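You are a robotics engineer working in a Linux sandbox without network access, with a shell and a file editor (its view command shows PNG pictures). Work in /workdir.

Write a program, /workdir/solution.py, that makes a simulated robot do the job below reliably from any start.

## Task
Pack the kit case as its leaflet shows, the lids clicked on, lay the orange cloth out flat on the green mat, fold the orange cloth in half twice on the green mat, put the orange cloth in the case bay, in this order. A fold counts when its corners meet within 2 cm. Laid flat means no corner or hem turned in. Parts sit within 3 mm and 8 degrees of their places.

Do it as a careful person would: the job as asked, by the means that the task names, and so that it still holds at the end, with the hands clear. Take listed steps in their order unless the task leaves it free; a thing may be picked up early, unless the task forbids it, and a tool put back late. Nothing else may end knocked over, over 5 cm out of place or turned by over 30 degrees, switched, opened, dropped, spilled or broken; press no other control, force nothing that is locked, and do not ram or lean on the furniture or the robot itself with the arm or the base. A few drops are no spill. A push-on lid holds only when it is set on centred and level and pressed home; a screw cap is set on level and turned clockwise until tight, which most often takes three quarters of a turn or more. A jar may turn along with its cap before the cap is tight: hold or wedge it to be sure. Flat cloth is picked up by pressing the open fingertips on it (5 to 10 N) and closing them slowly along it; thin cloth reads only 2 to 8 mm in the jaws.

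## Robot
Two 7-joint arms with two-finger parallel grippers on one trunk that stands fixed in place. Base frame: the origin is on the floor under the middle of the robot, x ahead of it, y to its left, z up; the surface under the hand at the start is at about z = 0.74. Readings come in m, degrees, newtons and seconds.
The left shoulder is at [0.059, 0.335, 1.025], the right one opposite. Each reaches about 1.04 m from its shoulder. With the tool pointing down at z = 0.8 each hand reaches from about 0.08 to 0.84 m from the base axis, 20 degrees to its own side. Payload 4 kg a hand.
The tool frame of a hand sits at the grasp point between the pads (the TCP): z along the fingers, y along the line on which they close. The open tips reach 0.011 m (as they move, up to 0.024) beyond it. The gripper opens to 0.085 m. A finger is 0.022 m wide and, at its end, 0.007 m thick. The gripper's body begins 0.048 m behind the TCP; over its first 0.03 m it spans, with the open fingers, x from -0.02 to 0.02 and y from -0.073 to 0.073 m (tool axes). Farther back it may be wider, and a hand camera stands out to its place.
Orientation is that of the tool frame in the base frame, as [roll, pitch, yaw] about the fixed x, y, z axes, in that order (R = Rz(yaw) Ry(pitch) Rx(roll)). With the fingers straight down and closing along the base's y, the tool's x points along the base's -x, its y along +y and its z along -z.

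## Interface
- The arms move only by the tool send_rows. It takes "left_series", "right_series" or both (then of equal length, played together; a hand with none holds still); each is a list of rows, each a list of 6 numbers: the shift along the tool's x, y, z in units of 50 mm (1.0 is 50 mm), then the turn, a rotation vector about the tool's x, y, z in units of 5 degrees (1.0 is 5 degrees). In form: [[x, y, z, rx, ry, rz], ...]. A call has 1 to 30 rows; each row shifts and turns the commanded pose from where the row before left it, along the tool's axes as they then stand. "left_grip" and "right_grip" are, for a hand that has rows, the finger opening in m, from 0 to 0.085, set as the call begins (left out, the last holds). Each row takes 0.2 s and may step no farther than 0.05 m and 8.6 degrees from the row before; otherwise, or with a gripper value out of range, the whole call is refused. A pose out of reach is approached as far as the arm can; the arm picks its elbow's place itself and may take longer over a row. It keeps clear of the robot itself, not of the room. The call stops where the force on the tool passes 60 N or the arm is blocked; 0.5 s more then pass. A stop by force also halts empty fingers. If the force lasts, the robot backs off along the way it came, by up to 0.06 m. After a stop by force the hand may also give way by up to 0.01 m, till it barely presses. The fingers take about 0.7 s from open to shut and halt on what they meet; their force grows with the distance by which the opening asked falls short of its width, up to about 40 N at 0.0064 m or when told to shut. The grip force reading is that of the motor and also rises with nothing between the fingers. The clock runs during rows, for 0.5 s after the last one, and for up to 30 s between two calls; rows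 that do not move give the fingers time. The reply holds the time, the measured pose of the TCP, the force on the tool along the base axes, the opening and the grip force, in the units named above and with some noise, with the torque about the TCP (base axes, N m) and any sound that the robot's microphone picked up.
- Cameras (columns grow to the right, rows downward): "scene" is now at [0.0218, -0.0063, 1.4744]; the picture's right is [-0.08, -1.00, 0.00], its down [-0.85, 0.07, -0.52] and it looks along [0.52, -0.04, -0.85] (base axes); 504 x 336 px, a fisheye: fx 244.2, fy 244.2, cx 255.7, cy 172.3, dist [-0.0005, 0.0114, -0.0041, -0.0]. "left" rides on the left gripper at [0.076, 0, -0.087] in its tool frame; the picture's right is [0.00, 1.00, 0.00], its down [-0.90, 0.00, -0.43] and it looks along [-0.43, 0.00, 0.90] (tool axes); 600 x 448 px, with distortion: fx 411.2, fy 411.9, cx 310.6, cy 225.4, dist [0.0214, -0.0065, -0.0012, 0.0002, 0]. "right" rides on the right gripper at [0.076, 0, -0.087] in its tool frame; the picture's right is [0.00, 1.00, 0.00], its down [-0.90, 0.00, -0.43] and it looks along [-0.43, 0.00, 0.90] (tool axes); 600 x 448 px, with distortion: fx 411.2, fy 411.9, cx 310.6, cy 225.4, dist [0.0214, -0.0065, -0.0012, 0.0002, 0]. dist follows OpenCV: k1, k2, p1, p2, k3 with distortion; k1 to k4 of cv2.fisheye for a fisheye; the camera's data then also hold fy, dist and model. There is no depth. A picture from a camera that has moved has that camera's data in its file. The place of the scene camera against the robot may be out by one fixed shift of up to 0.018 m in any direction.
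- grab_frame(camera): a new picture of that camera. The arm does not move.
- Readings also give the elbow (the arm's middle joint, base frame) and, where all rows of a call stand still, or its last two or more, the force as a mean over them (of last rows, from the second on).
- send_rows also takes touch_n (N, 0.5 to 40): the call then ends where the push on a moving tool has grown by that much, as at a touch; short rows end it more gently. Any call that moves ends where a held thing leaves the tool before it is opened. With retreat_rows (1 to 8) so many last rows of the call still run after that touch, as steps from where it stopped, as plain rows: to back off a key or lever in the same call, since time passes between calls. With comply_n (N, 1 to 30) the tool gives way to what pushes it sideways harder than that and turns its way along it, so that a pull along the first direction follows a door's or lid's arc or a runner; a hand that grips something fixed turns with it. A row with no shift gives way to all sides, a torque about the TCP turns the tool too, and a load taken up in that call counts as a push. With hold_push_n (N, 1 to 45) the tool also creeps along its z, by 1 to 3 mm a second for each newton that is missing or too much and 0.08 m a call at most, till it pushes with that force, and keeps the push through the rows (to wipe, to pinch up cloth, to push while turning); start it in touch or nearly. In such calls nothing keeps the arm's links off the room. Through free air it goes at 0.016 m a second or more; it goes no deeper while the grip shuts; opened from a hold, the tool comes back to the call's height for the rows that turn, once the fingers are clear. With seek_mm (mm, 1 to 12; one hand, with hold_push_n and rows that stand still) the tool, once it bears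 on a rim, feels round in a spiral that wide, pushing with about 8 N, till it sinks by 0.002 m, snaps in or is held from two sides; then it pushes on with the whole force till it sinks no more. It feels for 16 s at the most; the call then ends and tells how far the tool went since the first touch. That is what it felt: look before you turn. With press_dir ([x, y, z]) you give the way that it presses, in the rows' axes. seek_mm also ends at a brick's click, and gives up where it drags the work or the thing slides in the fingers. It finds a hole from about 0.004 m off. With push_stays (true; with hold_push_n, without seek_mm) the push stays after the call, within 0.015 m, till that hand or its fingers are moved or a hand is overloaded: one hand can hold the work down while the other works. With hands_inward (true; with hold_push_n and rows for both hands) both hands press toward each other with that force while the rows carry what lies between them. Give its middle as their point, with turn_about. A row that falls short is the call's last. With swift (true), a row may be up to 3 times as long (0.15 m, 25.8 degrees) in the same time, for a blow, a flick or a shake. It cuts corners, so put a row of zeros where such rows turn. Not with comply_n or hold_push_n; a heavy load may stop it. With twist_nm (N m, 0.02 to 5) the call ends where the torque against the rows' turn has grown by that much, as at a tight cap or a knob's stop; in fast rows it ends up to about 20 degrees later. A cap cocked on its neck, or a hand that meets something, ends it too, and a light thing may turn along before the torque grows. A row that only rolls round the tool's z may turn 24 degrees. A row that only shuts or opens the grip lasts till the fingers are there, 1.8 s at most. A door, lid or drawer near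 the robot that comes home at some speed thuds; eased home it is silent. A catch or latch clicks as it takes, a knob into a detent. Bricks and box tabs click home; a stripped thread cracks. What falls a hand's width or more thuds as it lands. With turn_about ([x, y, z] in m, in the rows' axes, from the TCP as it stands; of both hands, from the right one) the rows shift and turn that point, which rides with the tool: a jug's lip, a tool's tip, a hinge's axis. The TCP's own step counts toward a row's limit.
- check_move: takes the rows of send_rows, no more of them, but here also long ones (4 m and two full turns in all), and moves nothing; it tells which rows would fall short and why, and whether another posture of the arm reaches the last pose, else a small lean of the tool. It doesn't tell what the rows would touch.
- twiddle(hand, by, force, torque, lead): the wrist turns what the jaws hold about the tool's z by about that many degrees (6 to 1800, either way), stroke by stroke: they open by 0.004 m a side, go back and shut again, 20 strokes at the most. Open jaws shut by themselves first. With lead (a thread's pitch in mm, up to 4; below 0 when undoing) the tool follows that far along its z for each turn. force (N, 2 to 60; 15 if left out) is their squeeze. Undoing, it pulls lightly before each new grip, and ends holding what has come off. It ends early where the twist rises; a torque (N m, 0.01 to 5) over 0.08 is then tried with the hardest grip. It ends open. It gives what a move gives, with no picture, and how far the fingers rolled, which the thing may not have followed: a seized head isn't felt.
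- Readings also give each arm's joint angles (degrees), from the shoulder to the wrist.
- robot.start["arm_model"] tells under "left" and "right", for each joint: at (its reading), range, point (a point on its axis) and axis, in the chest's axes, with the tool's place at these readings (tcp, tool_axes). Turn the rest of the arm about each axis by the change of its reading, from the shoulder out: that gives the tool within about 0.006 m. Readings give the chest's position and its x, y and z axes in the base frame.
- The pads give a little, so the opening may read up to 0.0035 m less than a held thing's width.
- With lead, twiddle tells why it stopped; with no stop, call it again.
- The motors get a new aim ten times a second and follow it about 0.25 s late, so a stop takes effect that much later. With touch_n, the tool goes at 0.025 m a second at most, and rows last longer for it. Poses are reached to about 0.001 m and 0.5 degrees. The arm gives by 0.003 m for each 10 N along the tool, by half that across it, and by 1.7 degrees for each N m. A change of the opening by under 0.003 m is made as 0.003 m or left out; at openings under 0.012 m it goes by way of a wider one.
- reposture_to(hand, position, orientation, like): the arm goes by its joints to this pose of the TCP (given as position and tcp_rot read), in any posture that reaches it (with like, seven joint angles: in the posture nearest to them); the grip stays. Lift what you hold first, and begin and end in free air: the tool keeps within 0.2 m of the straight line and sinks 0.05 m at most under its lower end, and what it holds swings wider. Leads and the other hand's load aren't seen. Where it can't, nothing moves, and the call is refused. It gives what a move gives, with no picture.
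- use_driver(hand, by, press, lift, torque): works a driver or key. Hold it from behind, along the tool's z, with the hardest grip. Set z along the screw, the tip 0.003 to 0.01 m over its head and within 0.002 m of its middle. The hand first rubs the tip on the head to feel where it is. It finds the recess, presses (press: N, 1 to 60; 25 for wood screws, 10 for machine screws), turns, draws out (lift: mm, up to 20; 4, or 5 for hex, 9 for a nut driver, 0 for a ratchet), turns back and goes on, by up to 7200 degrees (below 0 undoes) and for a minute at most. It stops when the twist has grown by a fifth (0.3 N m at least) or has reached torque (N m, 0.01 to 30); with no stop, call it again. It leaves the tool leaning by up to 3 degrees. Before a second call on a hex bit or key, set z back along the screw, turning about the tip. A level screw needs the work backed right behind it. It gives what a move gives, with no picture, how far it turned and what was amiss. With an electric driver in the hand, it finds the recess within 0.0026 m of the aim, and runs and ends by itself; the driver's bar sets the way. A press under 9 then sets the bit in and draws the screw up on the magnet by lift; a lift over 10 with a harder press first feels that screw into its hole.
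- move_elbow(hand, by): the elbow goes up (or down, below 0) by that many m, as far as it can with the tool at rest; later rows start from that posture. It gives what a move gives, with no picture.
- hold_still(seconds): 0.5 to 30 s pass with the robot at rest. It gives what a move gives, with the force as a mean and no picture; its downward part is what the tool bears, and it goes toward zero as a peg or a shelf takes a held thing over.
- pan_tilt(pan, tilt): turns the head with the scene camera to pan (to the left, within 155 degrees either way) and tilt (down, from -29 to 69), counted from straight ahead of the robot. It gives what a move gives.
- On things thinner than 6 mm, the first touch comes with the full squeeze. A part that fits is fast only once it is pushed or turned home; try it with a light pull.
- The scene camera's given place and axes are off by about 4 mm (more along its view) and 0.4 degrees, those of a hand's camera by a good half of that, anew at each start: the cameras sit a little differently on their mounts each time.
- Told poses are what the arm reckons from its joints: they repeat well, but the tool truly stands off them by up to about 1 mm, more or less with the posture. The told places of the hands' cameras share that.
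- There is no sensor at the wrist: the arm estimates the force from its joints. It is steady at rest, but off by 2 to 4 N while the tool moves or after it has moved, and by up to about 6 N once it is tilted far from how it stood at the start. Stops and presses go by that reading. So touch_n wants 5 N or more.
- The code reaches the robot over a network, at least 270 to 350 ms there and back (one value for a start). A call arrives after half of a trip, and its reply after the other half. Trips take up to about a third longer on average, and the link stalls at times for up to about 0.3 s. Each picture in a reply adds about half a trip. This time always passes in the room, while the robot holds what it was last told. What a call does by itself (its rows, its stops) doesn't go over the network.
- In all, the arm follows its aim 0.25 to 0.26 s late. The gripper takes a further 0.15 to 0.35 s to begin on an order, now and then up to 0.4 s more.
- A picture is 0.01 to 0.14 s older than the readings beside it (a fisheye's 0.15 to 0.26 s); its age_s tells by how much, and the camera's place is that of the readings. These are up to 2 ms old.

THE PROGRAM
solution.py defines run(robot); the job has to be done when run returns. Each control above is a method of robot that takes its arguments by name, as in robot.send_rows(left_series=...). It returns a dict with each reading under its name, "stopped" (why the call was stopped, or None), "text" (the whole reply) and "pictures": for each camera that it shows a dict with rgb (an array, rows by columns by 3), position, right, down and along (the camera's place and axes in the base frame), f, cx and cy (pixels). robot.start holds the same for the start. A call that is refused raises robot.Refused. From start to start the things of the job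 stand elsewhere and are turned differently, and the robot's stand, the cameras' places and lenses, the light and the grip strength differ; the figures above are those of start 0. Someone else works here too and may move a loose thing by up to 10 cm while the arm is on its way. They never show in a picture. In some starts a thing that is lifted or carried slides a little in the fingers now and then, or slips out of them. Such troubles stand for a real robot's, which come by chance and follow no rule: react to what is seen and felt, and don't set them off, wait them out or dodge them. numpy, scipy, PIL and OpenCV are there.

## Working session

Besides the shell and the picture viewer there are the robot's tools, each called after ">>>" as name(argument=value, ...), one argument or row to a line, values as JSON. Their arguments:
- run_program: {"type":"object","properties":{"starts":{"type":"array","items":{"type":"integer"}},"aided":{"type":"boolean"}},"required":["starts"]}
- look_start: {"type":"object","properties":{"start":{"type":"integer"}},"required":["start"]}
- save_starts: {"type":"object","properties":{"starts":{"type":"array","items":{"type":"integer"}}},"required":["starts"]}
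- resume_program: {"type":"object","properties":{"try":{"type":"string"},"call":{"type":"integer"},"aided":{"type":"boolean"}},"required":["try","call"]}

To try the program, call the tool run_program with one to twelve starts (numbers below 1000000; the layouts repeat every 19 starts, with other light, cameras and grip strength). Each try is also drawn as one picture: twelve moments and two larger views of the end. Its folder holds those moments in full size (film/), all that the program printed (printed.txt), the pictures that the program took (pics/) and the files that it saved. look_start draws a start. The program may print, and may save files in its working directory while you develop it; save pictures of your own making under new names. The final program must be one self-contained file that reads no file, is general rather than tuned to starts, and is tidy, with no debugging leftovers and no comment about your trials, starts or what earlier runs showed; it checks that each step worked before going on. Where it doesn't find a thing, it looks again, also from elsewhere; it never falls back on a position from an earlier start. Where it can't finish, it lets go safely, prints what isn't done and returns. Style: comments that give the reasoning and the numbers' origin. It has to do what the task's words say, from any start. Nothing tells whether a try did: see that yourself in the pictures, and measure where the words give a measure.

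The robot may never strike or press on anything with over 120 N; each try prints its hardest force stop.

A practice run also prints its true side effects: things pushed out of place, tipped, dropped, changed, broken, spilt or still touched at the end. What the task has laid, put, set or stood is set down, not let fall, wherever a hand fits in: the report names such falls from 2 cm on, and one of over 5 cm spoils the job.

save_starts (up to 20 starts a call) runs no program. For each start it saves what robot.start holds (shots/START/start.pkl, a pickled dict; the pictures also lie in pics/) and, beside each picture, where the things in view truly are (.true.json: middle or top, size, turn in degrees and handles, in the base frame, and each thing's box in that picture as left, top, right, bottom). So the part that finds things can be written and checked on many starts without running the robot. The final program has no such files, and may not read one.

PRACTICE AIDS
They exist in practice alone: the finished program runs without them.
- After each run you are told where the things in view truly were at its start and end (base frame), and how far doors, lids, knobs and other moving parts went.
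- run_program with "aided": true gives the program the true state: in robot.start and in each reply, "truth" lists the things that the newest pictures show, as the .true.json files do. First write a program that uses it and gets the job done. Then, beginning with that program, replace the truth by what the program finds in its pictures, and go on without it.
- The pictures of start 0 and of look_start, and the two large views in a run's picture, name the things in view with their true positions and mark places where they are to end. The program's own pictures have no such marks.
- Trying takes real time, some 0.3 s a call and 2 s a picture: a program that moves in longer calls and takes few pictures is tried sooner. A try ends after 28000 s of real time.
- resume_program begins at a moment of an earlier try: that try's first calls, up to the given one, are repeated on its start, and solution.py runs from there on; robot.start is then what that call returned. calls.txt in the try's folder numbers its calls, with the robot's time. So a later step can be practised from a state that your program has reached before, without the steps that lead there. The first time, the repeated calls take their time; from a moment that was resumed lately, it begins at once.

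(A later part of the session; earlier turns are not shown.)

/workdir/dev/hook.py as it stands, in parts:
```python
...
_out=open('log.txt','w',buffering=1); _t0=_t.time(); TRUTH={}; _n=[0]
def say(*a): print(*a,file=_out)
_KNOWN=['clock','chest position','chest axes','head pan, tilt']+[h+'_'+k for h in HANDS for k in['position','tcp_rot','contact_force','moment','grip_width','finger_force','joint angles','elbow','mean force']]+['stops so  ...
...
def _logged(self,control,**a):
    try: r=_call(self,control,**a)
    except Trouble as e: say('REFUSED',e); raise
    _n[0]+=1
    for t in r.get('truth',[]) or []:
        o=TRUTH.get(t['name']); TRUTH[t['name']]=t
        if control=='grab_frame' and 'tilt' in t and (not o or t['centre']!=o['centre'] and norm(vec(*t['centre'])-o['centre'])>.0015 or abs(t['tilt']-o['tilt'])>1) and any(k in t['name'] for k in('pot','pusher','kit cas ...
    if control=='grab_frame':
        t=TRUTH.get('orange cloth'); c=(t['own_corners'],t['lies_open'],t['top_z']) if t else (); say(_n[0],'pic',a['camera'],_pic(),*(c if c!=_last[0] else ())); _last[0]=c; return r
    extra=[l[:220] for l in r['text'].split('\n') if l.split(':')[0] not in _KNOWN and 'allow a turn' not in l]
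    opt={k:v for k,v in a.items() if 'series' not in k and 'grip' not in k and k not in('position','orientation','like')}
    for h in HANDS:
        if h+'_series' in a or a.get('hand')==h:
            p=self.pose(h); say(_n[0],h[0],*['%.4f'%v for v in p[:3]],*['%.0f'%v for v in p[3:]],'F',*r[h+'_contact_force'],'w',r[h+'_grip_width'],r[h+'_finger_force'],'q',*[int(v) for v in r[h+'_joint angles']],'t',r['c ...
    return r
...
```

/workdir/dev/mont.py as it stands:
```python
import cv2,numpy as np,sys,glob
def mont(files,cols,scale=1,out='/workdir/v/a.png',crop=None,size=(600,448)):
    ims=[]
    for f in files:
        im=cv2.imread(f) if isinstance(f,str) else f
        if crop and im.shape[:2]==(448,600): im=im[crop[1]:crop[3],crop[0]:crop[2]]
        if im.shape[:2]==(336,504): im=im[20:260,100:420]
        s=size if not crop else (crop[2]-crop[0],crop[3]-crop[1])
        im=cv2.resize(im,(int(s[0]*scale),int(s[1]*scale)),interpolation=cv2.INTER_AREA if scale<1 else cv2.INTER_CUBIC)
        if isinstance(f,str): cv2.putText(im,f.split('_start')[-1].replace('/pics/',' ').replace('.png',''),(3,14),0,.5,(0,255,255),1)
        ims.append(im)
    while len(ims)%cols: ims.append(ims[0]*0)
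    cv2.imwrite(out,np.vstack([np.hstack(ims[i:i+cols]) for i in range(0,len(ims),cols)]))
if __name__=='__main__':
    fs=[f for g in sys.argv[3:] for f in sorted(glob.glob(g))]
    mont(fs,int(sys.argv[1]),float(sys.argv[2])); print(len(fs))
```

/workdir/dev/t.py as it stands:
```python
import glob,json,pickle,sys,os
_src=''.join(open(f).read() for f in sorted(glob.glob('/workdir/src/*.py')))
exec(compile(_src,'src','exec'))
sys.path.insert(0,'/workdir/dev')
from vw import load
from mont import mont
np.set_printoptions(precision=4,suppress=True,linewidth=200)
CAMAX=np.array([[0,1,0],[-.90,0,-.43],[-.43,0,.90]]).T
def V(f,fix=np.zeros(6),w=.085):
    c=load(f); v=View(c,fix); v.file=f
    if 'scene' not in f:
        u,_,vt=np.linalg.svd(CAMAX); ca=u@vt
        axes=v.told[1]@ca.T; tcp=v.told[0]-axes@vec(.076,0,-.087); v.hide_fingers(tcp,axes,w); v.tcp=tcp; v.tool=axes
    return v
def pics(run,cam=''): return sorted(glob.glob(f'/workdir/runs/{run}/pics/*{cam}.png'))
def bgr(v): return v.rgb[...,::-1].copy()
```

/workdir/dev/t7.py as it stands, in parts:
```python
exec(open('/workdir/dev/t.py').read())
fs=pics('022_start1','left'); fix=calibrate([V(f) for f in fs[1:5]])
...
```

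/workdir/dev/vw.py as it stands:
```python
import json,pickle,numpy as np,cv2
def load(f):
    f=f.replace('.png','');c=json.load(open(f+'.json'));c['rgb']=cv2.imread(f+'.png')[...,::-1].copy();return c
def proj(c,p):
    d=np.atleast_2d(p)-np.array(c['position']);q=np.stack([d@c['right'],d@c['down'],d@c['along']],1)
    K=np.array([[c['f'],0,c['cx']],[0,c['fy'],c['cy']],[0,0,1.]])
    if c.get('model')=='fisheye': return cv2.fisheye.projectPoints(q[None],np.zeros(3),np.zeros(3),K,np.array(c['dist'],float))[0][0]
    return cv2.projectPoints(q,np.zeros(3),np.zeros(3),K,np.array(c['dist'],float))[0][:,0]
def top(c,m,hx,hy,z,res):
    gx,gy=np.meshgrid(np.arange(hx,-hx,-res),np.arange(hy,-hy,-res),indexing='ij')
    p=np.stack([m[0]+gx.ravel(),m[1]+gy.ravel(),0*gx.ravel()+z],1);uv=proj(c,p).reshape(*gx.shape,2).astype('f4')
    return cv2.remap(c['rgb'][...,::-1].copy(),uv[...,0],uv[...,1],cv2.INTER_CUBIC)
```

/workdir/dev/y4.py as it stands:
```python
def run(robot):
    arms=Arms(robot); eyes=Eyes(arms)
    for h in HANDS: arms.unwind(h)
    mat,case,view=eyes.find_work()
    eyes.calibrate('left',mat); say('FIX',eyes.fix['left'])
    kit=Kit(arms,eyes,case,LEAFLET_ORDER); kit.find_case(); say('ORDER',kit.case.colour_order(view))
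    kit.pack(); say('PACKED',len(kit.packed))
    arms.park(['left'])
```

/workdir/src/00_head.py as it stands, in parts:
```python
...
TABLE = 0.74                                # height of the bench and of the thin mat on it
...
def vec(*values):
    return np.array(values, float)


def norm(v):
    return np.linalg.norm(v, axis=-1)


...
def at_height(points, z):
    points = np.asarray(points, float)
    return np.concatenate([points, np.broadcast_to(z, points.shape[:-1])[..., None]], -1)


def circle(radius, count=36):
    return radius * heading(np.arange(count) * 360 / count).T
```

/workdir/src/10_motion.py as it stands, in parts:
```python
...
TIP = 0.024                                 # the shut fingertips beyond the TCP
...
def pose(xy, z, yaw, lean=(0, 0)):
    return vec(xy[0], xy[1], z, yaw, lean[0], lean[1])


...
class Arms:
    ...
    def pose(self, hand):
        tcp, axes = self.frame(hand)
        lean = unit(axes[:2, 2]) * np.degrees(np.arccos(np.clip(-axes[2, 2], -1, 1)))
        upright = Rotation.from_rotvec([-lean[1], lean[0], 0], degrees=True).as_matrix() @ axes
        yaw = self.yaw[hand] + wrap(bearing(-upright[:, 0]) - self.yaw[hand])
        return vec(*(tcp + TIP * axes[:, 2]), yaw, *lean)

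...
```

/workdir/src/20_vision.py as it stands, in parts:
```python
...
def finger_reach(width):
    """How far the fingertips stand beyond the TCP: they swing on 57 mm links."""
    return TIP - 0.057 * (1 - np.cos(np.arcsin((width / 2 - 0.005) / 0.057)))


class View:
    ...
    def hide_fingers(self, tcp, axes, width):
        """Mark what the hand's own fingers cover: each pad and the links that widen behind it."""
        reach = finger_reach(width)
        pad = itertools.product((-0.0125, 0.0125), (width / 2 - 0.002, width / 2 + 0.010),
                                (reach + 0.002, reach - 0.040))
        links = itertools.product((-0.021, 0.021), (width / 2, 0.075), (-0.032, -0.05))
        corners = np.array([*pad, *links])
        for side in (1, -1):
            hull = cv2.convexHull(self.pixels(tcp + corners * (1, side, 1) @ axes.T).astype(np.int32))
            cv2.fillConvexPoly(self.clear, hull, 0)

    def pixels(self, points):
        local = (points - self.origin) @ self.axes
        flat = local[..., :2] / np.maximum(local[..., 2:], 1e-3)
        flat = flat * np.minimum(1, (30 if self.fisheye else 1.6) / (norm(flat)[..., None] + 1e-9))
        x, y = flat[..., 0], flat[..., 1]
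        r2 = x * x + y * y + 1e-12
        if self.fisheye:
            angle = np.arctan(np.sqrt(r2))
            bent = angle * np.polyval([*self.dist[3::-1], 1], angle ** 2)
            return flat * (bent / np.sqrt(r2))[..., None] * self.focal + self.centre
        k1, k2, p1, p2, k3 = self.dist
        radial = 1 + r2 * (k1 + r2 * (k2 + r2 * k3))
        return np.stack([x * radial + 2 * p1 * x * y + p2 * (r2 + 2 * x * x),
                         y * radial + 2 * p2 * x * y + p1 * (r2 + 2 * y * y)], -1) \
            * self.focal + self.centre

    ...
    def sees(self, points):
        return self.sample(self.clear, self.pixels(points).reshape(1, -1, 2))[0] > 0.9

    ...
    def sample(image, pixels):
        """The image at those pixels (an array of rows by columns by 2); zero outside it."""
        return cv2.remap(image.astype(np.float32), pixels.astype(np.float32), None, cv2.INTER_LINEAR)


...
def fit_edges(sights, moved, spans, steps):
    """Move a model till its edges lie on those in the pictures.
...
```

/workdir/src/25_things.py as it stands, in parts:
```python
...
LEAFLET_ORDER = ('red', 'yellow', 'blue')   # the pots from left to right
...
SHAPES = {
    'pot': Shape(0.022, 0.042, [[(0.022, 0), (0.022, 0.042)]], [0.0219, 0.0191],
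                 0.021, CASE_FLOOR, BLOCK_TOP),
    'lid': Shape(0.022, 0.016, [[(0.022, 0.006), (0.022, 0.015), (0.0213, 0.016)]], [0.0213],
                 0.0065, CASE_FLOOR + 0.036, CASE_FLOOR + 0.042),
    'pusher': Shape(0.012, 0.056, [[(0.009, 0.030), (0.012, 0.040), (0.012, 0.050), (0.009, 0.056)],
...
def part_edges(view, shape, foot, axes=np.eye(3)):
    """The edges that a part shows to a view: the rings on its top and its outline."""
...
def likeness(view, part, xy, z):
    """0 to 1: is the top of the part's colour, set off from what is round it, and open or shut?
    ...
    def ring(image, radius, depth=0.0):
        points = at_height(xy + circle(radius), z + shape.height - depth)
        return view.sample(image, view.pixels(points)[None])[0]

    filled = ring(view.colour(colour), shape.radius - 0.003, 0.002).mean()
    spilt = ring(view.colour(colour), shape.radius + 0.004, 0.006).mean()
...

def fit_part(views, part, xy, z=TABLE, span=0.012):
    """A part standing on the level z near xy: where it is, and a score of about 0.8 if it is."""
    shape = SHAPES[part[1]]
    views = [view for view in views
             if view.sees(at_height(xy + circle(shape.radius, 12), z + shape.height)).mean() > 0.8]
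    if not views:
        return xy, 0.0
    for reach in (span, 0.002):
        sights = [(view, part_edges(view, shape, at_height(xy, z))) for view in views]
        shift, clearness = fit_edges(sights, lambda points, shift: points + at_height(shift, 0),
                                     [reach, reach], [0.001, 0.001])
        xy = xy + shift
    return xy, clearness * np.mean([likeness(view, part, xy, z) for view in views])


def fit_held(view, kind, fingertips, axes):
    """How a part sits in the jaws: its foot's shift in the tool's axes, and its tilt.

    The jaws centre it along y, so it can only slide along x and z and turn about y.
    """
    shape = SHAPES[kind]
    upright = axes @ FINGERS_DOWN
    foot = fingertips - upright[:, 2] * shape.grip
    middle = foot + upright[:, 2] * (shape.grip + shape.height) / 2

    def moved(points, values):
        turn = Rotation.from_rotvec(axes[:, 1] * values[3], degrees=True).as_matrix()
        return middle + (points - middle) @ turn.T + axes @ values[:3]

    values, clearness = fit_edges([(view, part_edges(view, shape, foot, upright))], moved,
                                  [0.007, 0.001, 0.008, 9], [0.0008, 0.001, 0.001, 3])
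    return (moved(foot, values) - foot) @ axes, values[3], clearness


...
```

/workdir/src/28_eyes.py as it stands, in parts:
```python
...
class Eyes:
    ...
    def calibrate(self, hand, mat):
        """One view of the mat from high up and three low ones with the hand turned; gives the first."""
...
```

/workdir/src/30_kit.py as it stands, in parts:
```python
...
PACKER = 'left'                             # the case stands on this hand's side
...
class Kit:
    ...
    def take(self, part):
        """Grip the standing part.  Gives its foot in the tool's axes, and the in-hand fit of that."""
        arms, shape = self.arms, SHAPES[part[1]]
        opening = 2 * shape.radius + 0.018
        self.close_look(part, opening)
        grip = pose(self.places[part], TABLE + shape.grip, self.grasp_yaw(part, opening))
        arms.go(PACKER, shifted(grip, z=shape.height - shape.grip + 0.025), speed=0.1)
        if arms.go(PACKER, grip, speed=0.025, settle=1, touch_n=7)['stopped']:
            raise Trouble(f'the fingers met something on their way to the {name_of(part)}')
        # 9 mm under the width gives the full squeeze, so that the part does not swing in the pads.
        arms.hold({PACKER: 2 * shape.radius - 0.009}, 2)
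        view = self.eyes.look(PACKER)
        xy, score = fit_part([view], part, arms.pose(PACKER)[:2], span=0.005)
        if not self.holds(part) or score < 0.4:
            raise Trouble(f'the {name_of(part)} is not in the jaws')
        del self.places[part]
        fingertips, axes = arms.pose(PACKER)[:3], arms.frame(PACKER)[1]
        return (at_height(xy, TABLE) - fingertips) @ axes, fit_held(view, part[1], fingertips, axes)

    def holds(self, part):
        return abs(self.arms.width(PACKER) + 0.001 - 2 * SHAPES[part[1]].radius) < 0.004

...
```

```bash
cd /workdir; python3 - <<'EOF'
s=open('src/25_things.py').read()
s=s.replace("""        return view.sample(image, view.pixels(points)[None])[0]

    filled""","""        return view.sample(image, view.pixels(points[shown])[None])[0]

    shown = view.sees(at_height(xy + circle(shape.radius), z + shape.height))
    if not shown.any():
        return 0.0
    filled""")
s=s.replace("""def fit_part(views, part, xy, z=TABLE, span=0.012):""","""def fit_part(views, part, xy, z=TABLE, span=0.012, in_view=0.8):""").replace(".mean() > 0.8]\n    if not views",".mean() > in_view]\n    if not views")
open('src/25_things.py','w').write(s)
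s=open('src/30_kit.py').read()
s=s.replace("span=0.005)\n        if not self.holds","span=0.005, in_view=0.3)\n        if not self.holds")
open('src/30_kit.py','w').write(s)
s=open('dev/t.py').read()
s=s.replace("CAMAX=np.array([[0,1,0],[-.90,0,-.43],[-.43,0,.90]]).T","CAMAX=np.array([[0,1,0],[-.9023,0,-.4311],[-.4311,0,.9023]]).T\ndef say(*a): print(*a)")
s+='''
import re
def log(run):
    """pictures of a run with the width, truth so far"""
    out=[];w={'l':.085,'r':.085};T={};pose_={}
    for l in open(f'/workdir/runs/{run}/log.txt'):
        t=l.split()
        if len(t)>12 and t[1] in'lr' and 'w' in t: w[t[1]]=float(t[t.index('w')+1]); pose_[t[1]]=vec(*map(float,t[2:8]))
        elif t and t[0]=='TRUTH':
            m=re.match(r'TRUTH (.*) (\\[.*\\]) tilt (\\S+)',l)
            if m: T[m[1]]=vec(*eval(m[2]),float(m[3]))
        elif len(t)>3 and t[1]=='pic': out.append(dict(n=int(t[0]),cam=t[2],file=f'/workdir/runs/{run}/pics/{t[3].rstrip(".")}',w=w.get(t[2][0],0),T=dict(T),pose=pose_.get(t[2][0])))
    return out
def runfix(run,cam='left'): return calibrate([V(e['file']) for e in log(run) if e['cam']==cam][:4])
PARTS=[(c,k) for k in('pot','lid') for c in LEAFLET_ORDER]+[('dark','pusher')]
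TN=lambda p:{'pot':'%s parts pot','lid':'%s pot lid','pusher':'%s pusher'}[p[1]]%p[0]
'''
open('dev/t.py','w').write(s)
EOF
cat > dev/t9.py <<'EOF'
exec(open('/workdir/dev/t.py').read())
ims=[]
for run in ('026_start20','026_start22','026_start24','026_start26'):
    L=log(run); fix=runfix(run); done=set(); o=[]
    for e in L[5:]:
        if e['w']<.05:
            p=min(PARTS,key=lambda p:norm(e['T'][TN(p)][:2]-e['pose'][:2]))
            if p in done: continue
            done.add(p); v=V(e['file'],fix,e['w']); tip=v.tcp+TIP*v.tool[:,2]
            xy,s=fit_part([v],p,e['pose'][:2],span=.005,in_view=.3); sh,t,q=fit_held(v,p[1],tip,v.tool)
            print(run[-2:],p,e['w'],'score %.2f'%s,'err',((xy-e['T'][TN(p)][:2])*1000).round(1),'foot',((at_height(xy,TABLE)-tip)@v.tool*1000).round(1),'held',(sh*1000).round(1),round(t,1),round(q,2))
            if run=='026_start20' and p[0]!='yellow':
                im=bgr(v); im[v.clear==0]//=2; im[v.clear==0]+=60; ims.append(im)
mont(ims,3,.8)
EOF
python3 dev/t9.py
```

```text
Traceback (most recent call last):
  File "/workdir/dev/t9.py", line 7, in <module>
    p=min(PARTS,key=lambda p:norm(e['T'][TN(p)][:2]-e['pose'][:2]))
  File "/workdir/dev/t9.py", line 7, in <lambda>
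    p=min(PARTS,key=lambda p:norm(e['T'][TN(p)][:2]-e['pose'][:2]))
                                  ~~~~~~^^^^^^^
KeyError: 'red parts pot'
```

View /workdir/v/a.png

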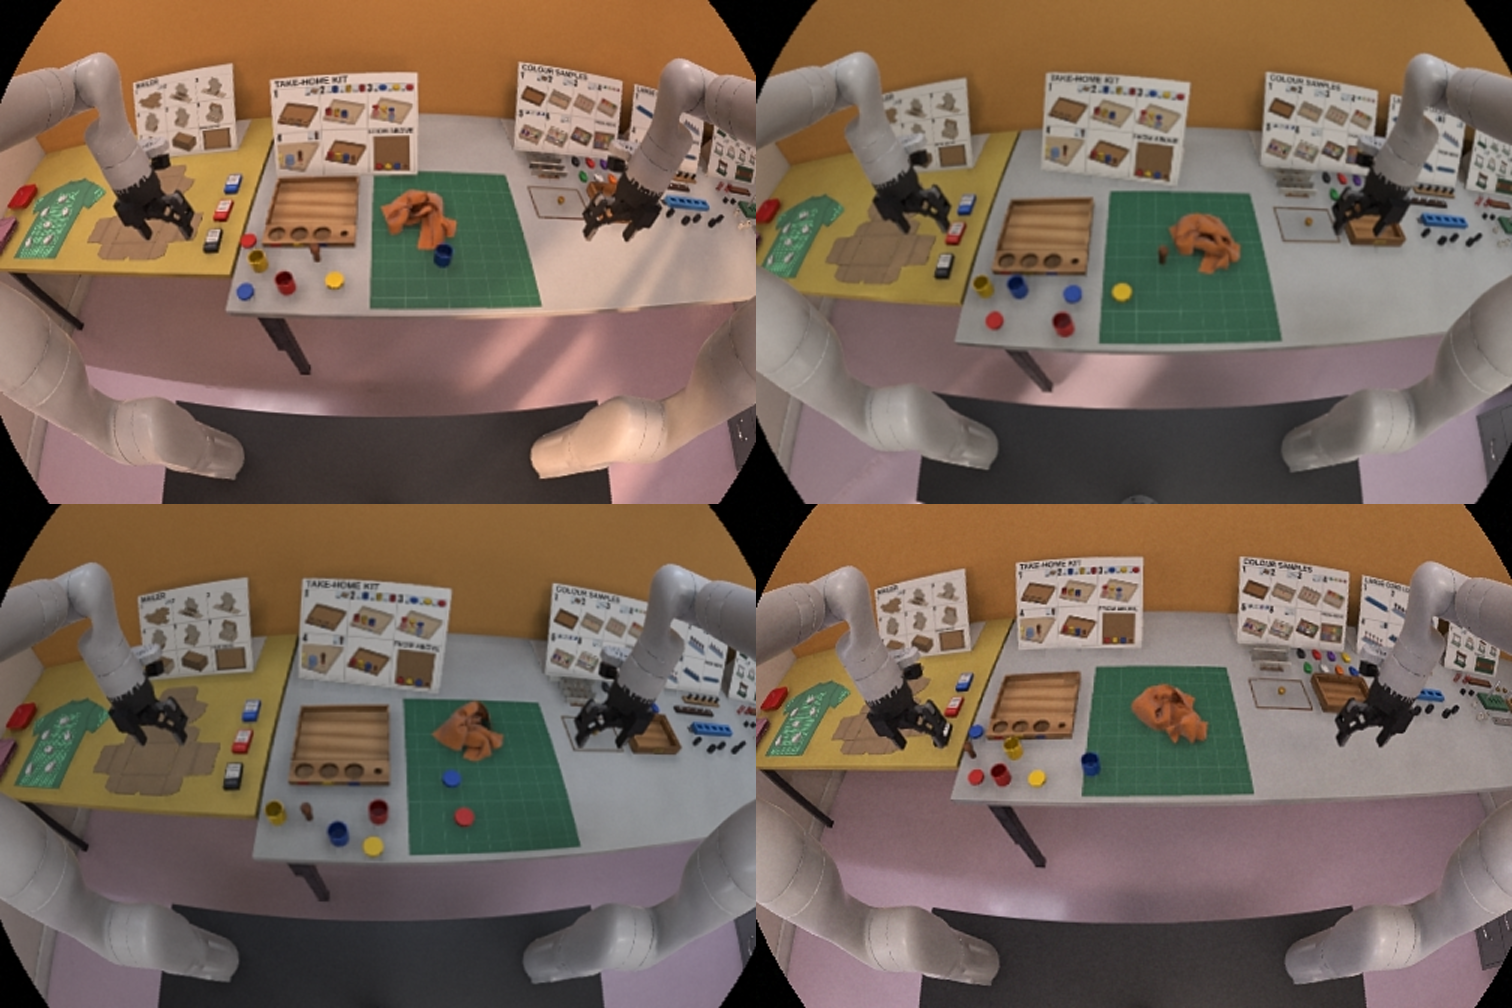

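```bash
cd /workdir; sed -i "s/if control=='grab_frame' and 'tilt' in t/if 'tilt' in t/" dev/hook.py
cat >> dev/t.py <<'EOF'
def layout(s):
    T={}
    for f in glob.glob(f'/workdir/shots/{s%19}/**/*.true.json',recursive=True):
        d=json.load(open(f)); d=d if isinstance(d,list) else d.get('things',d)
        for t in d: T[t['name']]=vec(*t.get('centre',t.get('top',[0,0,0])),0)
    return T
EOF
sed -i "s/    for e in L\[5:\]:/    for e in L[5:]:\n        e['T']=layout(int(run[-2:]))/" dev/t9.py; python3 dev/t9.py
```

```text
20 ('red', 'pot') 0.0429 score 0.42 err [1.2 0.6] foot [ 1.3  0.1 20.2] held [ 0.2 -0.  -0. ] -0.7 0.81
20 ('yellow', 'pot') 0.0435 score 0.57 err [0.9 0.6] foot [-0.2  0.2 20.7] held [-1.3  0.1  0.4] -0.7 0.81
20 ('blue', 'pot') 0.0422 score 0.39 err [0.5 0. ] foot [-1.2  0.2 22.4] held [-2.8  0.2  3.8] -1.0 0.82
20 ('red', 'lid') 0.0435 score 0.61 err [1.3 0.7] foot [0.  0.3 6.5] held [-0.2  0.1  0.3] -4.0 0.77
20 ('yellow', 'lid') 0.0442 score 0.48 err [ 1.1 -0.3] foot [1.1 0.  6.7] held [-0.   0.1  0.6] -3.7 0.76
20 ('blue', 'lid') 0.0435 score 0.49 err [1.5 0.1] foot [0.7 0.4 6.7] held [-0.4  0.1  1. ] -3.3 0.76
20 ('dark', 'pusher') 0.0416 score 0.83 err [-0.1  0. ] foot [-0.9 -0.3 99.3] held [11.1 -1.1  7.2] 4.3 0.33
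22 ('red', 'pot') 0.0435 score 0.29 err [ 0.2 -0.7] foot [-1.7  0.1 20.8] held [-2.9 -0.1  0.9] -1.0 0.8
22 ('yellow', 'pot') 0.0429 score 0.35 err [ 0.2 -0. ] foot [-1. -0. 20.] held [-1.9 -0.  -0.2] -0.3 0.77
22 ('blue', 'pot') 0.0435 score 0.81 err [ 0.4 -1.6] foot [-0.3  0.  21.3] held [-1.2 -0.1  0.9] -0.7 0.82
22 ('red', 'lid') 0.0435 score 0.50 err [ 0.8 -1.1] foot [-0.3 -0.2  6.8] held [-2.2 -0.2  1.8] -4.0 0.78
22 ('yellow', 'lid') 0.0435 score 0.52 err [ 1.1 -0.7] foot [-0.4 -0.1  6.6] held [-1.3 -0.1 -0. ] -4.0 0.87
22 ('blue', 'lid') 0.0435 score 0.52 err [-0.6 -1.1] foot [-1.7 -0.2  6.7] held [ 0.1 -0.1 -1.3] 3.0 0.8
22 ('dark', 'pusher') 0.0422 score 0.69 err [ 0.3 -0.4] foot [-0.8  0.6 99.2] held [ 8.3  0.7 -7.1] 9.3 0.39
24 ('red', 'pot') 0.044 score 0.36 err [1.3 2.4] foot [ 0.7  0.1 20. ] held [-1.  -0.   0.2] -1.0 0.8
24 ('yellow', 'pot') 0.0437 score 0.37 err [-0.5  0.3] foot [ 1.4  0.1 20.1] held [-0.2  0.1  0.4] -0.7 0.79
24 ('blue', 'pot') 0.0418 score 0.48 err [ 0.6 -0.6] foot [ 1.5 -0.  21.6] held [-0.6 -0.   2.2] -1.3 0.85
24 ('red', 'lid') 0.0437 score 0.52 err [2.7 1.3] foot [1.3 0.1 6.9] held [-1.2  0.1  2.7] -4.3 0.77
24 ('yellow', 'lid') 0.0437 score 0.52 err [ 1.8 -0.6] foot [2.  0.  5.8] held [-0.6  0.   1.6] -4.3 0.79
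24 ('blue', 'lid') 0.044 score 0.52 err [2.1 1.3] foot [ 0.3 -0.1  5.9] held [-1.4  0.   0.8] -3.7 0.78
24 ('dark', 'pusher') 0.0418 score 0.78 err [0.5 1.2] foot [ 1.4  0.1 98.9] held [12.4 -1.1  8.7] 5.3 0.46
26 ('red', 'pot') 0.0429 score 0.36 err [ 0.1 -0.8] foot [ 0.3 -0.2 21. ] held [-0.9 -0.2  1. ] -1.0 0.8
26 ('yellow', 'pot') 0.0437 score 0.46 err [ 0.3 -0.1] foot [ 0.4 -0.1 20.6] held [-0.6 -0.1  0.2] -1.0 0.78
26 ('blue', 'pot') 0.0441 score 0.61 err [-1.7 -0.5] foot [ 1.9 -0.1 20.7] held [ 0.7 -0.1  0.5] -1.3 0.83
26 ('red', 'lid') 0.0437 score 0.53 err [-0.2 -1.1] foot [ 1.  -0.1  6.3] held [-1.3 -0.   1.6] -4.7 0.8
26 ('yellow', 'lid') 0.0437 score 0.73 err [-0.3  0.1] foot [ 1.9 -0.1  6.2] held [-0.  -0.2  1.3] -4.3 0.78
26 ('blue', 'lid') 0.0441 score 0.51 err [-0.4 -1.3] foot [0.7 0.  6.3] held [-0.8 -0.   0.9] -4.0 0.78
26 ('dark', 'pusher') 0.0426 score 0.84 err [-0.8 -0.5] foot [ 0.8 -1.4 99.4] held [12.2 -0.   8.2] 7.7 0.41
```

View /workdir/v/a.png

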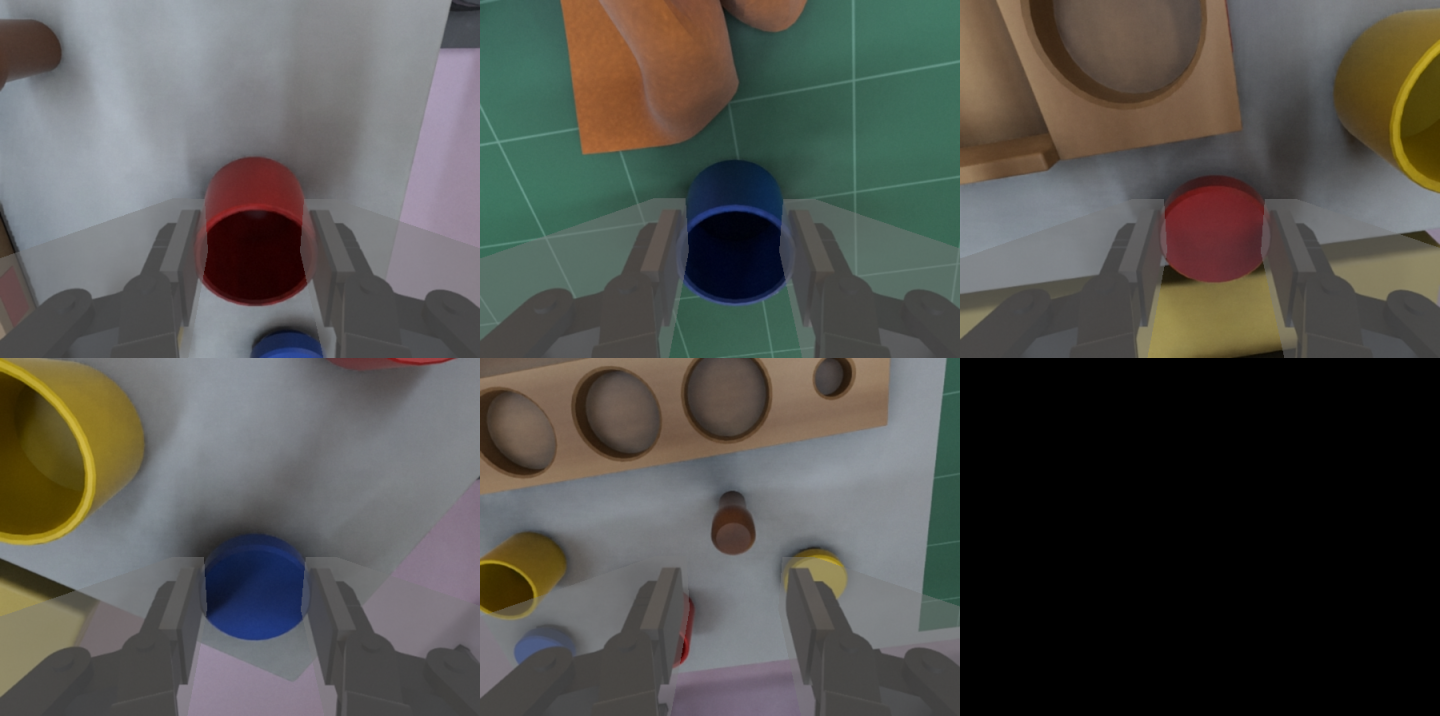

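```bash
cd /workdir; python3 - <<'EOF'
s=open('src/20_vision.py').read()
a=s.index("        reach = finger_reach(width)\n"); b=s.index("    def pixels(")
s=s[:a]+'''        reach, inner = finger_reach(width), width / 2

        def box(half, across, along):
            return list(itertools.product((-half, half), across, along))

        pad = box(0.012, (inner + 0.0005, inner + 0.009), (reach + 0.001, reach - 0.039))
        knuckle = box(0.014, (inner + 0.006, inner + 0.021), (reach - 0.022, reach - 0.045))
        links = box(0.021, (0.03, inner + 0.04), (-0.045, -0.055))
        for corners, side in itertools.product((pad, pad[2:4] + pad[6:] + knuckle, knuckle + links), (1, -1)):
            pixels = self.pixels(tcp + vec(*corners) * (1, side, 1) @ axes.T)
            cv2.fillConvexPoly(self.clear, cv2.convexHull(pixels.round().astype(np.int32)), 0)

'''+s[b:]
open('src/20_vision.py','w').write(s)
s=open('src/25_things.py').read()
a=s.index("def fit_part("); b=s.index("def fit_held(")
s=s[:a]+'''def fit_standing(views, kind, xy, z, span):
    """Where near xy a part stands on the level z, and how clear its edges are."""
    for reach in (span, 0.002):
        sights = [(view, part_edges(view, SHAPES[kind], at_height(xy, z))) for view in views]
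        shift, clearness = fit_edges(sights, lambda points, shift: points + at_height(shift, 0),
                                     [reach, reach], [0.001, 0.001])
        xy = xy + shift
    return xy, clearness


def fit_part(views, part, xy, z=TABLE, span=0.012):
    """The same from the views that show its top, with a score of about 0.8 if it is that part."""
    shape = SHAPES[part[1]]
    top = at_height(xy + circle(shape.radius, 12), z + shape.height)
    views = [view for view in views if view.sees(top).mean() > 0.8]
    if not views:
        return xy, 0.0
    xy, clearness = fit_standing(views, part[1], xy, z, span)
    return xy, clearness * np.mean([likeness(view, part, xy, z) for view in views])


'''+s[b:]
open('src/25_things.py','w').write(s)
s=open('src/30_kit.py').read()
s=s.replace("""        xy, score = fit_part([view], part, arms.pose(PACKER)[:2], span=0.005, in_view=0.3)
        if not self.holds(part) or score < 0.4:""","""        xy, clearness = fit_standing([view], part[1], arms.pose(PACKER)[:2], TABLE, 0.005)
        if not self.holds(part) or clearness < 0.6:""")
open('src/30_kit.py','w').write(s)
EOF
cat > dev/t9.py <<'EOF'
exec(open('/workdir/dev/t.py').read())
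ims=[]; D=[]
for run in ('026_start20','026_start22','026_start24','026_start26'):
    L=log(run); fix=runfix(run); done=set(); o=[]; T=layout(int(run[-2:]))
    for e in L[5:]:
        p=min(PARTS,key=lambda p:norm(T[TN(p)][:2]-e['pose'][:2]))
        if e['pose'][2]<.78 and p not in done:
            done.add(p); v=V(e['file'],fix,e['w']); D.append((p,v))
            if run=='026_start20' and p[0] in('red','dark'): ims.append(v)
    if run=='026_start20': ims+=[V(L[5]['file']),V(L[9]['file'],fix,L[9]['w'])]
def ev(kind):
    R=[]
    for p,v in D:
        if p[1]!=kind: continue
        tip=v.tcp+TIP*v.tool[:,2]; xy,s=fit_standing([v],kind,tip[:2],TABLE,.005); sh,t,q=fit_held(v,kind,tip,v.tool)
        foot=(at_height(xy,TABLE)-tip)@v.tool-(0,0,SHAPES[kind].grip); R.append([*(sh-foot)*1000,t,s,q])
    return np.mean(R,0).round(2),np.std(R,0).round(2)
print('pot',ev('pot')); print('pusher',ev('pusher'))
for lo in (.005,.006,.007,.008,.009):
    for r in (.0219,.0215):
        SHAPES['lid']=SHAPES['lid']._replace(hulls=[[(r,lo),(r,.015),(.0213,.016)]]); print(lo,r,ev('lid'))
out=[]
for v in ims: im=bgr(v); im[v.clear==0]//=2; im[v.clear==0]+=60; out.append(im)
mont(out,3,.7)
EOF
python3 dev/t9.py
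```

```text
pot (array([-1.18, -0.04,  0.92, -0.89,  0.78,  0.81]), array([0.35, 0.09, 0.47, 0.28, 0.02, 0.02]))
pusher (array([ 0.47,  0.08, -0.73, -0.33,  0.78,  0.79]), array([0.65, 0.13, 1.06, 0.24, 0.03, 0.03]))
0.005 0.0219 (array([-0.44, -0.03,  0.32, -1.94,  0.74,  0.78]), array([0.82, 0.16, 0.62, 2.91, 0.02, 0.02]))
0.005 0.0215 (array([-0.09,  0.07, -0.45, -1.97,  0.74,  0.78]), array([0.85, 0.13, 0.73, 1.72, 0.02, 0.02]))
0.006 0.0219 (array([-0.69,  0.07,  0.27, -2.69,  0.74,  0.79]), array([0.89, 0.16, 0.83, 1.66, 0.02, 0.02]))
0.006 0.0215 (array([ 0.08,  0.03, -0.74, -1.92,  0.75,  0.79]), array([0.53, 0.15, 0.69, 0.43, 0.03, 0.02]))
0.007 0.0219 (array([-0.41,  0.06, -0.24, -2.53,  0.75,  0.8 ]), array([0.47, 0.06, 0.66, 0.21, 0.03, 0.02]))
0.007 0.0215 (array([ 0.32, -0.01, -1.  , -1.64,  0.74,  0.8 ]), array([0.61, 0.14, 0.78, 0.44, 0.03, 0.02]))
0.008 0.0219 (array([ 0.14,  0.04, -0.84, -1.89,  0.75,  0.8 ]), array([0.43, 0.09, 0.59, 0.44, 0.03, 0.02]))
0.008 0.0215 (array([ 0.84, -0.  , -1.47, -1.25,  0.73,  0.8 ]), array([1.15, 0.17, 1.  , 0.64, 0.03, 0.02]))
0.009 0.0219 (array([ 0.43, -0.01, -1.06, -1.72,  0.73,  0.8 ]), array([0.69, 0.15, 0.59, 0.45, 0.03, 0.02]))
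0.009 0.0215 (array([ 1.14,  0.03, -1.72, -1.97,  0.7 ,  0.78]), array([1.59, 0.17, 1.15, 3.38, 0.03, 0.02]))
```

View /workdir/v/a.png

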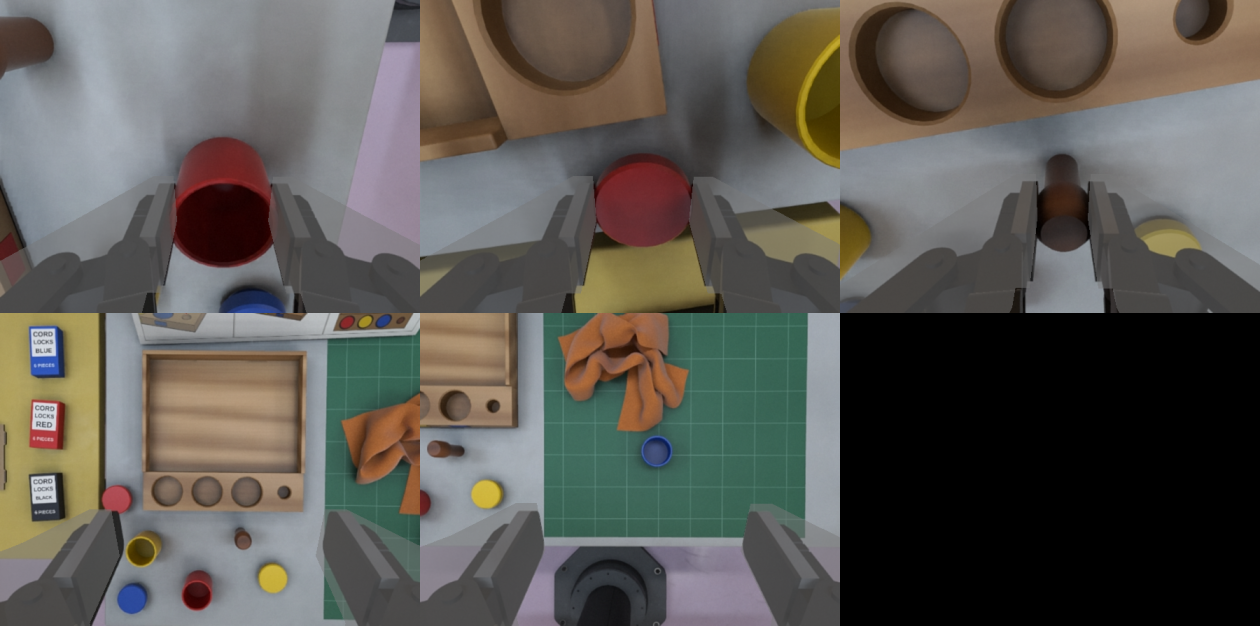

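```bash
cd /workdir; sed -i 's/\[\[(0.022, 0.006), (0.022, 0.015), (0.0213, 0.016)\]\]/[[(0.0219, 0.007), (0.0219, 0.015), (0.0213, 0.016)]]/' src/25_things.py; grep -n "'lid': Shape" src/25_things.py
python3 - <<'EOF'
s=open('/workdir/dev/hook.py').read()
s=s.replace("def say(*a): print(*a,file=_out)","""_troubles=[0]; MAX_TROUBLES=4
def say(*a):
    print(*a,file=_out)
    if a and a[0]=='TROUBLE':
        _troubles[0]+=1
        if _troubles[0]>=MAX_TROUBLES: raise SystemExit('too many troubles')""")
open('/workdir/dev/hook.py','w').write(s)
EOF
cat src/*.py dev/hook.py dev/y4.py > solution.py
```

```text
21:    'lid': Shape(0.022, 0.016, [[(0.0219, 0.007), (0.0219, 0.015), (0.0213, 0.016)]], [0.0213],
```

>>> run_program(
  starts=[20,27,29,32],
  aided=true,
)

```text
start 20: the program ran to its end; ended at 367 s after 195 calls; force stops 0; side effects: none; picture: runs/027_start20/film.png
truly, at the start (base frame, m): red parts pot middle [0.459, 0.237, 0.761], turned -97.0 degrees; yellow parts pot middle [0.521, 0.317, 0.761], turned -104.0 degrees; blue parts pot middle [0.539, -0.135, 0.761], turned 137.0 degrees; dark pusher middle [0.54, 0.172, 0.768], turned 139.0 degrees; red pot lid middle [0.592, 0.362, 0.748], turned -6.0 degrees; yellow pot lid middle [0.474, 0.123, 0.748], turned -111.0 degrees; blue pot lid middle [0.44, 0.338, 0.748], turned -35.0 degrees; orange cloth middle [0.678, -0.089, 0.762], its own corners [[0.574, -0.074, 0.741], [0.667, -0.186, 0.741], [0.689, -0.153, 0.741], [0.717, 0.017, 0.741]], 26% lying open; green mat top [0.635, -0.165, 0.74], turned -90.0 degrees; case bay top [0.721, 0.2, 0.746], turned -90.0 degrees; kit case middle [0.695, 0.2, 0.755], turned -90.0 degrees; black lock pack middle [0.595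, 0.47, 0.748], turned -86.0 degrees; red lock pack middle [0.705, 0.47, 0.748], turned -93.0 degrees
truly, at the end (base frame, m): red parts pot middle [0.607, 0.285, 0.767], turned -97.0 degrees; yellow parts pot middle [0.607, 0.225, 0.767], turned -174.0 degrees; blue parts pot middle [0.607, 0.164, 0.767], turned 57.0 degrees; dark pusher middle [0.606, 0.109, 0.774], turned 59.0 degrees; red pot lid middle [0.607, 0.285, 0.79], turned -6.0 degrees; yellow pot lid middle [0.607, 0.225, 0.79], turned -112.0 degrees; blue pot lid middle [0.607, 0.164, 0.79], turned -35.0 degrees; orange cloth middle [0.678, -0.089, 0.762], its own corners [[0.574, -0.074, 0.741], [0.667, -0.186, 0.741], [0.689, -0.153, 0.741], [0.717, 0.017, 0.741]], 26% lying open; green mat top [0.635, -0.165, 0.74], turned -90.0 degrees; case bay top [0.721, 0.2, 0.746], turned -90.0 degrees; black lock pack middle [0.595, 0.47, 0.748], turned -86.0 degrees; brown mailer right front ear middle [0.568, 0.65, 0.741], turned to -0.0 degrees (shut 90.0, open 0.0); red lock pack middle [0.705, 0.47, 0.748], turned -93.0 degrees; brown mailer right inner wall middle [0.655, 0.571, 0.741], turned to 0.0 degrees (shut 90.0, open 0.0); kit case middle [0.695, 0.2, 0.755], turned -90.0 degrees; brown mailer right outer wall middle [0.655, 0.64, 0.741], turned to -0.0 degrees (shut 90.0, open 0.0)
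truly, parts that move: brown mailer right front ear turns from 90 (shut) to 0 (open) degrees: -0 at the start, -0 to -0 on the way, -0 at the end; brown mailer right inner wall turns from 90 (shut) to 0 (open) degrees: 0 at the start, 0 to 0 on the way, 0 at the end; brown mailer right wall top turns from 90 (shut) to 0 (open) degrees: 0 at the start, 0 to 0 on the way, 0 at the end; brown mailer right outer wall turns from 90 (shut) to 0 (open) degrees: -0 at the start, -0 to -0 on the way, -0 at the end

start 27: the program ran to its end; ended at 359 s after 195 calls; force stops 0; side effects: none; picture: runs/027_start27/film.png
truly, at the start (base frame, m): red parts pot middle [0.55, 0.191, 0.761], turned 74.0 degrees; yellow parts pot middle [0.62, 0.412, 0.761], turned -90.0 degrees; blue parts pot middle [0.57, 0.268, 0.761], turned -81.0 degrees; dark pusher middle [0.541, 0.055, 0.768], turned -33.0 degrees; red pot lid middle [0.48, 0.248, 0.748], turned -89.0 degrees; yellow pot lid middle [0.563, -0.034, 0.748], turned 91.0 degrees; blue pot lid middle [0.516, 0.36, 0.748], turned -11.0 degrees; orange cloth middle [0.766, -0.139, 0.759], its own corners [[0.676, -0.127, 0.742], [0.764, -0.216, 0.741], [0.766, -0.217, 0.747], [0.796, -0.054, 0.751]], 25% lying open; green mat top [0.685, -0.115, 0.74], turned -90.0 degrees; case bay top [0.771, 0.25, 0.746], turned -90.0 degrees; black lock pack middle [0.645, 0.52, 0.748], turned -86.0 degrees; kit case middle [0.745, 0.25, 0.755], turned -90.0 degrees; red lock pack middle [0.755, 0.52, 0.748], turned -93.0 degrees; brown mailer right inner wall middle [0.705, 0.621, 0.741], turned to 0.0 degrees (shut 90.0, open 0.0); brown mailer right wall top middle [0.705, 0.655, 0.741], turned to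 0.0 degrees (shut 90.0, open 0.0); blue lock pack middle [0.865, 0.52, 0.748], turned -88.0 degrees
truly, at the end (base frame, m): red parts pot middle [0.658, 0.336, 0.767], turned 47.0 degrees; yellow parts pot middle [0.657, 0.276, 0.767], turned -90.0 degrees; blue parts pot middle [0.657, 0.216, 0.767], turned -138.0 degrees; dark pusher middle [0.655, 0.161, 0.774], turned -33.0 degrees; red pot lid middle [0.658, 0.336, 0.79], turned -90.0 degrees; yellow pot lid middle [0.657, 0.276, 0.79], turned 92.0 degrees; blue pot lid middle [0.657, 0.216, 0.79], turned -10.0 degrees; orange cloth middle [0.766, -0.139, 0.759], its own corners [[0.676, -0.127, 0.742], [0.764, -0.216, 0.741], [0.766, -0.217, 0.747], [0.796, -0.054, 0.751]], 25% lying open; green mat top [0.685, -0.115, 0.74], turned -90.0 degrees; case bay top [0.771, 0.251, 0.746], turned -90.0 degrees; black lock pack middle [0.645, 0.52, 0.748], turned -86.0 degrees
truly, parts that move: brown mailer right inner wall turns from 90 (shut) to 0 (open) degrees: 0 at the start, 0 to 0 on the way, 0 at the end; brown mailer right wall top turns from 90 (shut) to 0 (open) degrees: 0 at the start, 0 to 0 on the way, 0 at the end; brown mailer right outer wall turns from 90 (shut) to 0 (open) degrees: -0 at the start, -0 to -0 on the way, -0 at the end; brown mailer right front ear turns from 90 (shut) to 0 (open) degrees: -0 at the start, -0 to -0 on the way, -0 at the end

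start 29: the program ran to its end; ended at 354 s after 195 calls; force stops 0; side effects: none; picture: runs/027_start29/film.png
truly, at the start (base frame, m): red parts pot middle [0.501, 0.344, 0.761], turned 167.0 degrees; yellow parts pot middle [0.581, 0.328, 0.761], turned -54.0 degrees; blue parts pot middle [0.531, 0.121, 0.761], turned 151.0 degrees; dark pusher middle [0.574, 0.45, 0.768], turned 124.0 degrees; red pot lid middle [0.501, 0.418, 0.748], turned 157.0 degrees; yellow pot lid middle [0.497, 0.251, 0.748], turned 17.0 degrees; blue pot lid middle [0.651, 0.46, 0.748], turned -105.0 degrees; orange cloth middle [0.694, -0.091, 0.763], its own corners [[0.611, -0.086, 0.741], [0.68, -0.179, 0.742], [0.699, -0.135, 0.758], [0.721, 0.024, 0.741]], 24% lying open; green mat top [0.685, -0.065, 0.74], turned -90.0 degrees; case bay top [0.771, 0.3, 0.746], turned -90.0 degrees; kit case middle [0.745, 0.3, 0.755], turned -90.0 degrees; black lock pack middle [0.645, 0.57, 0.748], turned -86.0 degrees; red lock pack middle [0.755, 0.57, 0.748], turned -93.0 degrees
truly, at the end (base frame, m): red parts pot middle [0.658, 0.385, 0.767], turned 134.0 degrees; yellow parts pot middle [0.658, 0.325, 0.767], turned -130.0 degrees; blue parts pot middle [0.658, 0.264, 0.767], turned 151.0 degrees; dark pusher middle [0.657, 0.209, 0.774], turned 124.0 degrees; red pot lid middle [0.658, 0.385, 0.79], turned 167.0 degrees; yellow pot lid middle [0.658, 0.325, 0.79], turned 17.0 degrees; blue pot lid middle [0.658, 0.264, 0.79], turned -134.0 degrees; orange cloth middle [0.694, -0.091, 0.763], its own corners [[0.611, -0.086, 0.741], [0.68, -0.179, 0.742], [0.699, -0.135, 0.758], [0.721, 0.024, 0.741]], 24% lying open; green mat top [0.685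, -0.065, 0.74], turned -90.0 degrees; case bay top [0.772, 0.3, 0.746], turned -90.0 degrees; black lock pack middle [0.645, 0.57, 0.748], turned -86.0 degrees; kit case middle [0.746, 0.3, 0.755], turned -90.0 degrees
truly, parts that move: brown mailer right inner wall turns from 90 (shut) to 0 (open) degrees: 0 at the start, 0 to 0 on the way, 0 at the end; brown mailer right front ear turns from 90 (shut) to 0 (open) degrees: -0 at the start, -0 to -0 on the way, -0 at the end; brown mailer right outer wall turns from 90 (shut) to 0 (open) degrees: -0 at the start, -0 to -0 on the way, -0 at the end

start 32: the program ran to its end; ended at 363 s after 195 calls; force stops 0; side effects: none; picture: runs/027_start32/film.png
truly, at the start (base frame, m): red parts pot middle [0.445, 0.154, 0.761], turned 53.0 degrees; yellow parts pot middle [0.406, 0.244, 0.761], turned -89.0 degrees; blue parts pot middle [0.482, 0.238, 0.761], turned -89.0 degrees; dark pusher middle [0.48, 0.338, 0.768], turned -28.0 degrees; red pot lid middle [0.592, -0.058, 0.748], turned -176.0 degrees; yellow pot lid middle [0.353, 0.153, 0.748], turned 109.0 degrees; blue pot lid middle [0.387, 0.311, 0.748], turned -96.0 degrees; orange cloth middle [0.694, -0.17, 0.763], its own corners [[0.611, -0.155, 0.762], [0.691, -0.261, 0.741], [0.688, -0.256, 0.743], [0.726, -0.082, 0.741]], 22% lying open; green mat top [0.585, -0.165, 0.74], turned -90.0 degrees; case bay top [0.671, 0.2, 0.746], turned -90.0 degrees; kit case middle [0.645, 0.2, 0.755], turned -90.0 degrees; black lock pack middle [0.545, 0.47, 0.748], turned -86.0 degrees; red lock pack middle [0.655, 0.47, 0.748], turned -93.0 degrees
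truly, at the end (base frame, m): red parts pot middle [0.557, 0.284, 0.767], turned 22.0 degrees; yellow parts pot middle [0.557, 0.224, 0.767], turned -127.0 degrees; blue parts pot middle [0.557, 0.164, 0.767], turned -169.0 degrees; dark pusher middle [0.556, 0.108, 0.774], turned -47.0 degrees; red pot lid middle [0.557, 0.284, 0.79], turned -175.0 degrees; yellow pot lid middle [0.557, 0.224, 0.79], turned 109.0 degrees; blue pot lid middle [0.557, 0.164, 0.79], turned -97.0 degrees; orange cloth middle [0.694, -0.17, 0.763], its own corners [[0.611, -0.155, 0.762], [0.691, -0.261, 0.741], [0.688, -0.256, 0.743], [0.726, -0.082, 0.741]], 22% lying open; green mat top [0.585, -0.165, 0.74], turned -90.0 degrees; case bay top [0.671, 0.2, 0.746], turned -90.0 degrees; black lock pack middle [0.545, 0.47, 0.748], turned -86.0 degrees; red lock pack middle [0.655, 0.47, 0.748], turned -93.0 degrees; brown mailer right inner wall middle [0.605, 0.571, 0.741], turned to 0.0 degrees (shut 90.0, open 0.0); brown mailer right front ear middle [0.518, 0.65, 0.741], turned to -0.0 degrees (shut 90.0, open 0.0); kit case middle [0.645, 0.2, 0.755], turned -90.0 degrees; brown mailer right outer wall middle [0.605, 0.64, 0.741], turned to -0.0 degrees (shut 90.0, open 0.0)
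truly, parts that move: brown mailer right inner wall turns from 90 (shut) to 0 (open) degrees: 0 at the start, 0 to 0 on the way, 0 at the end; brown mailer right front ear turns from 90 (shut) to 0 (open) degrees: -0 at the start, -0 to -0 on the way, -0 at the end; brown mailer right outer wall turns from 90 (shut) to 0 (open) degrees: -0 at the start, -0 to -0 on the way, -0 at the end
```

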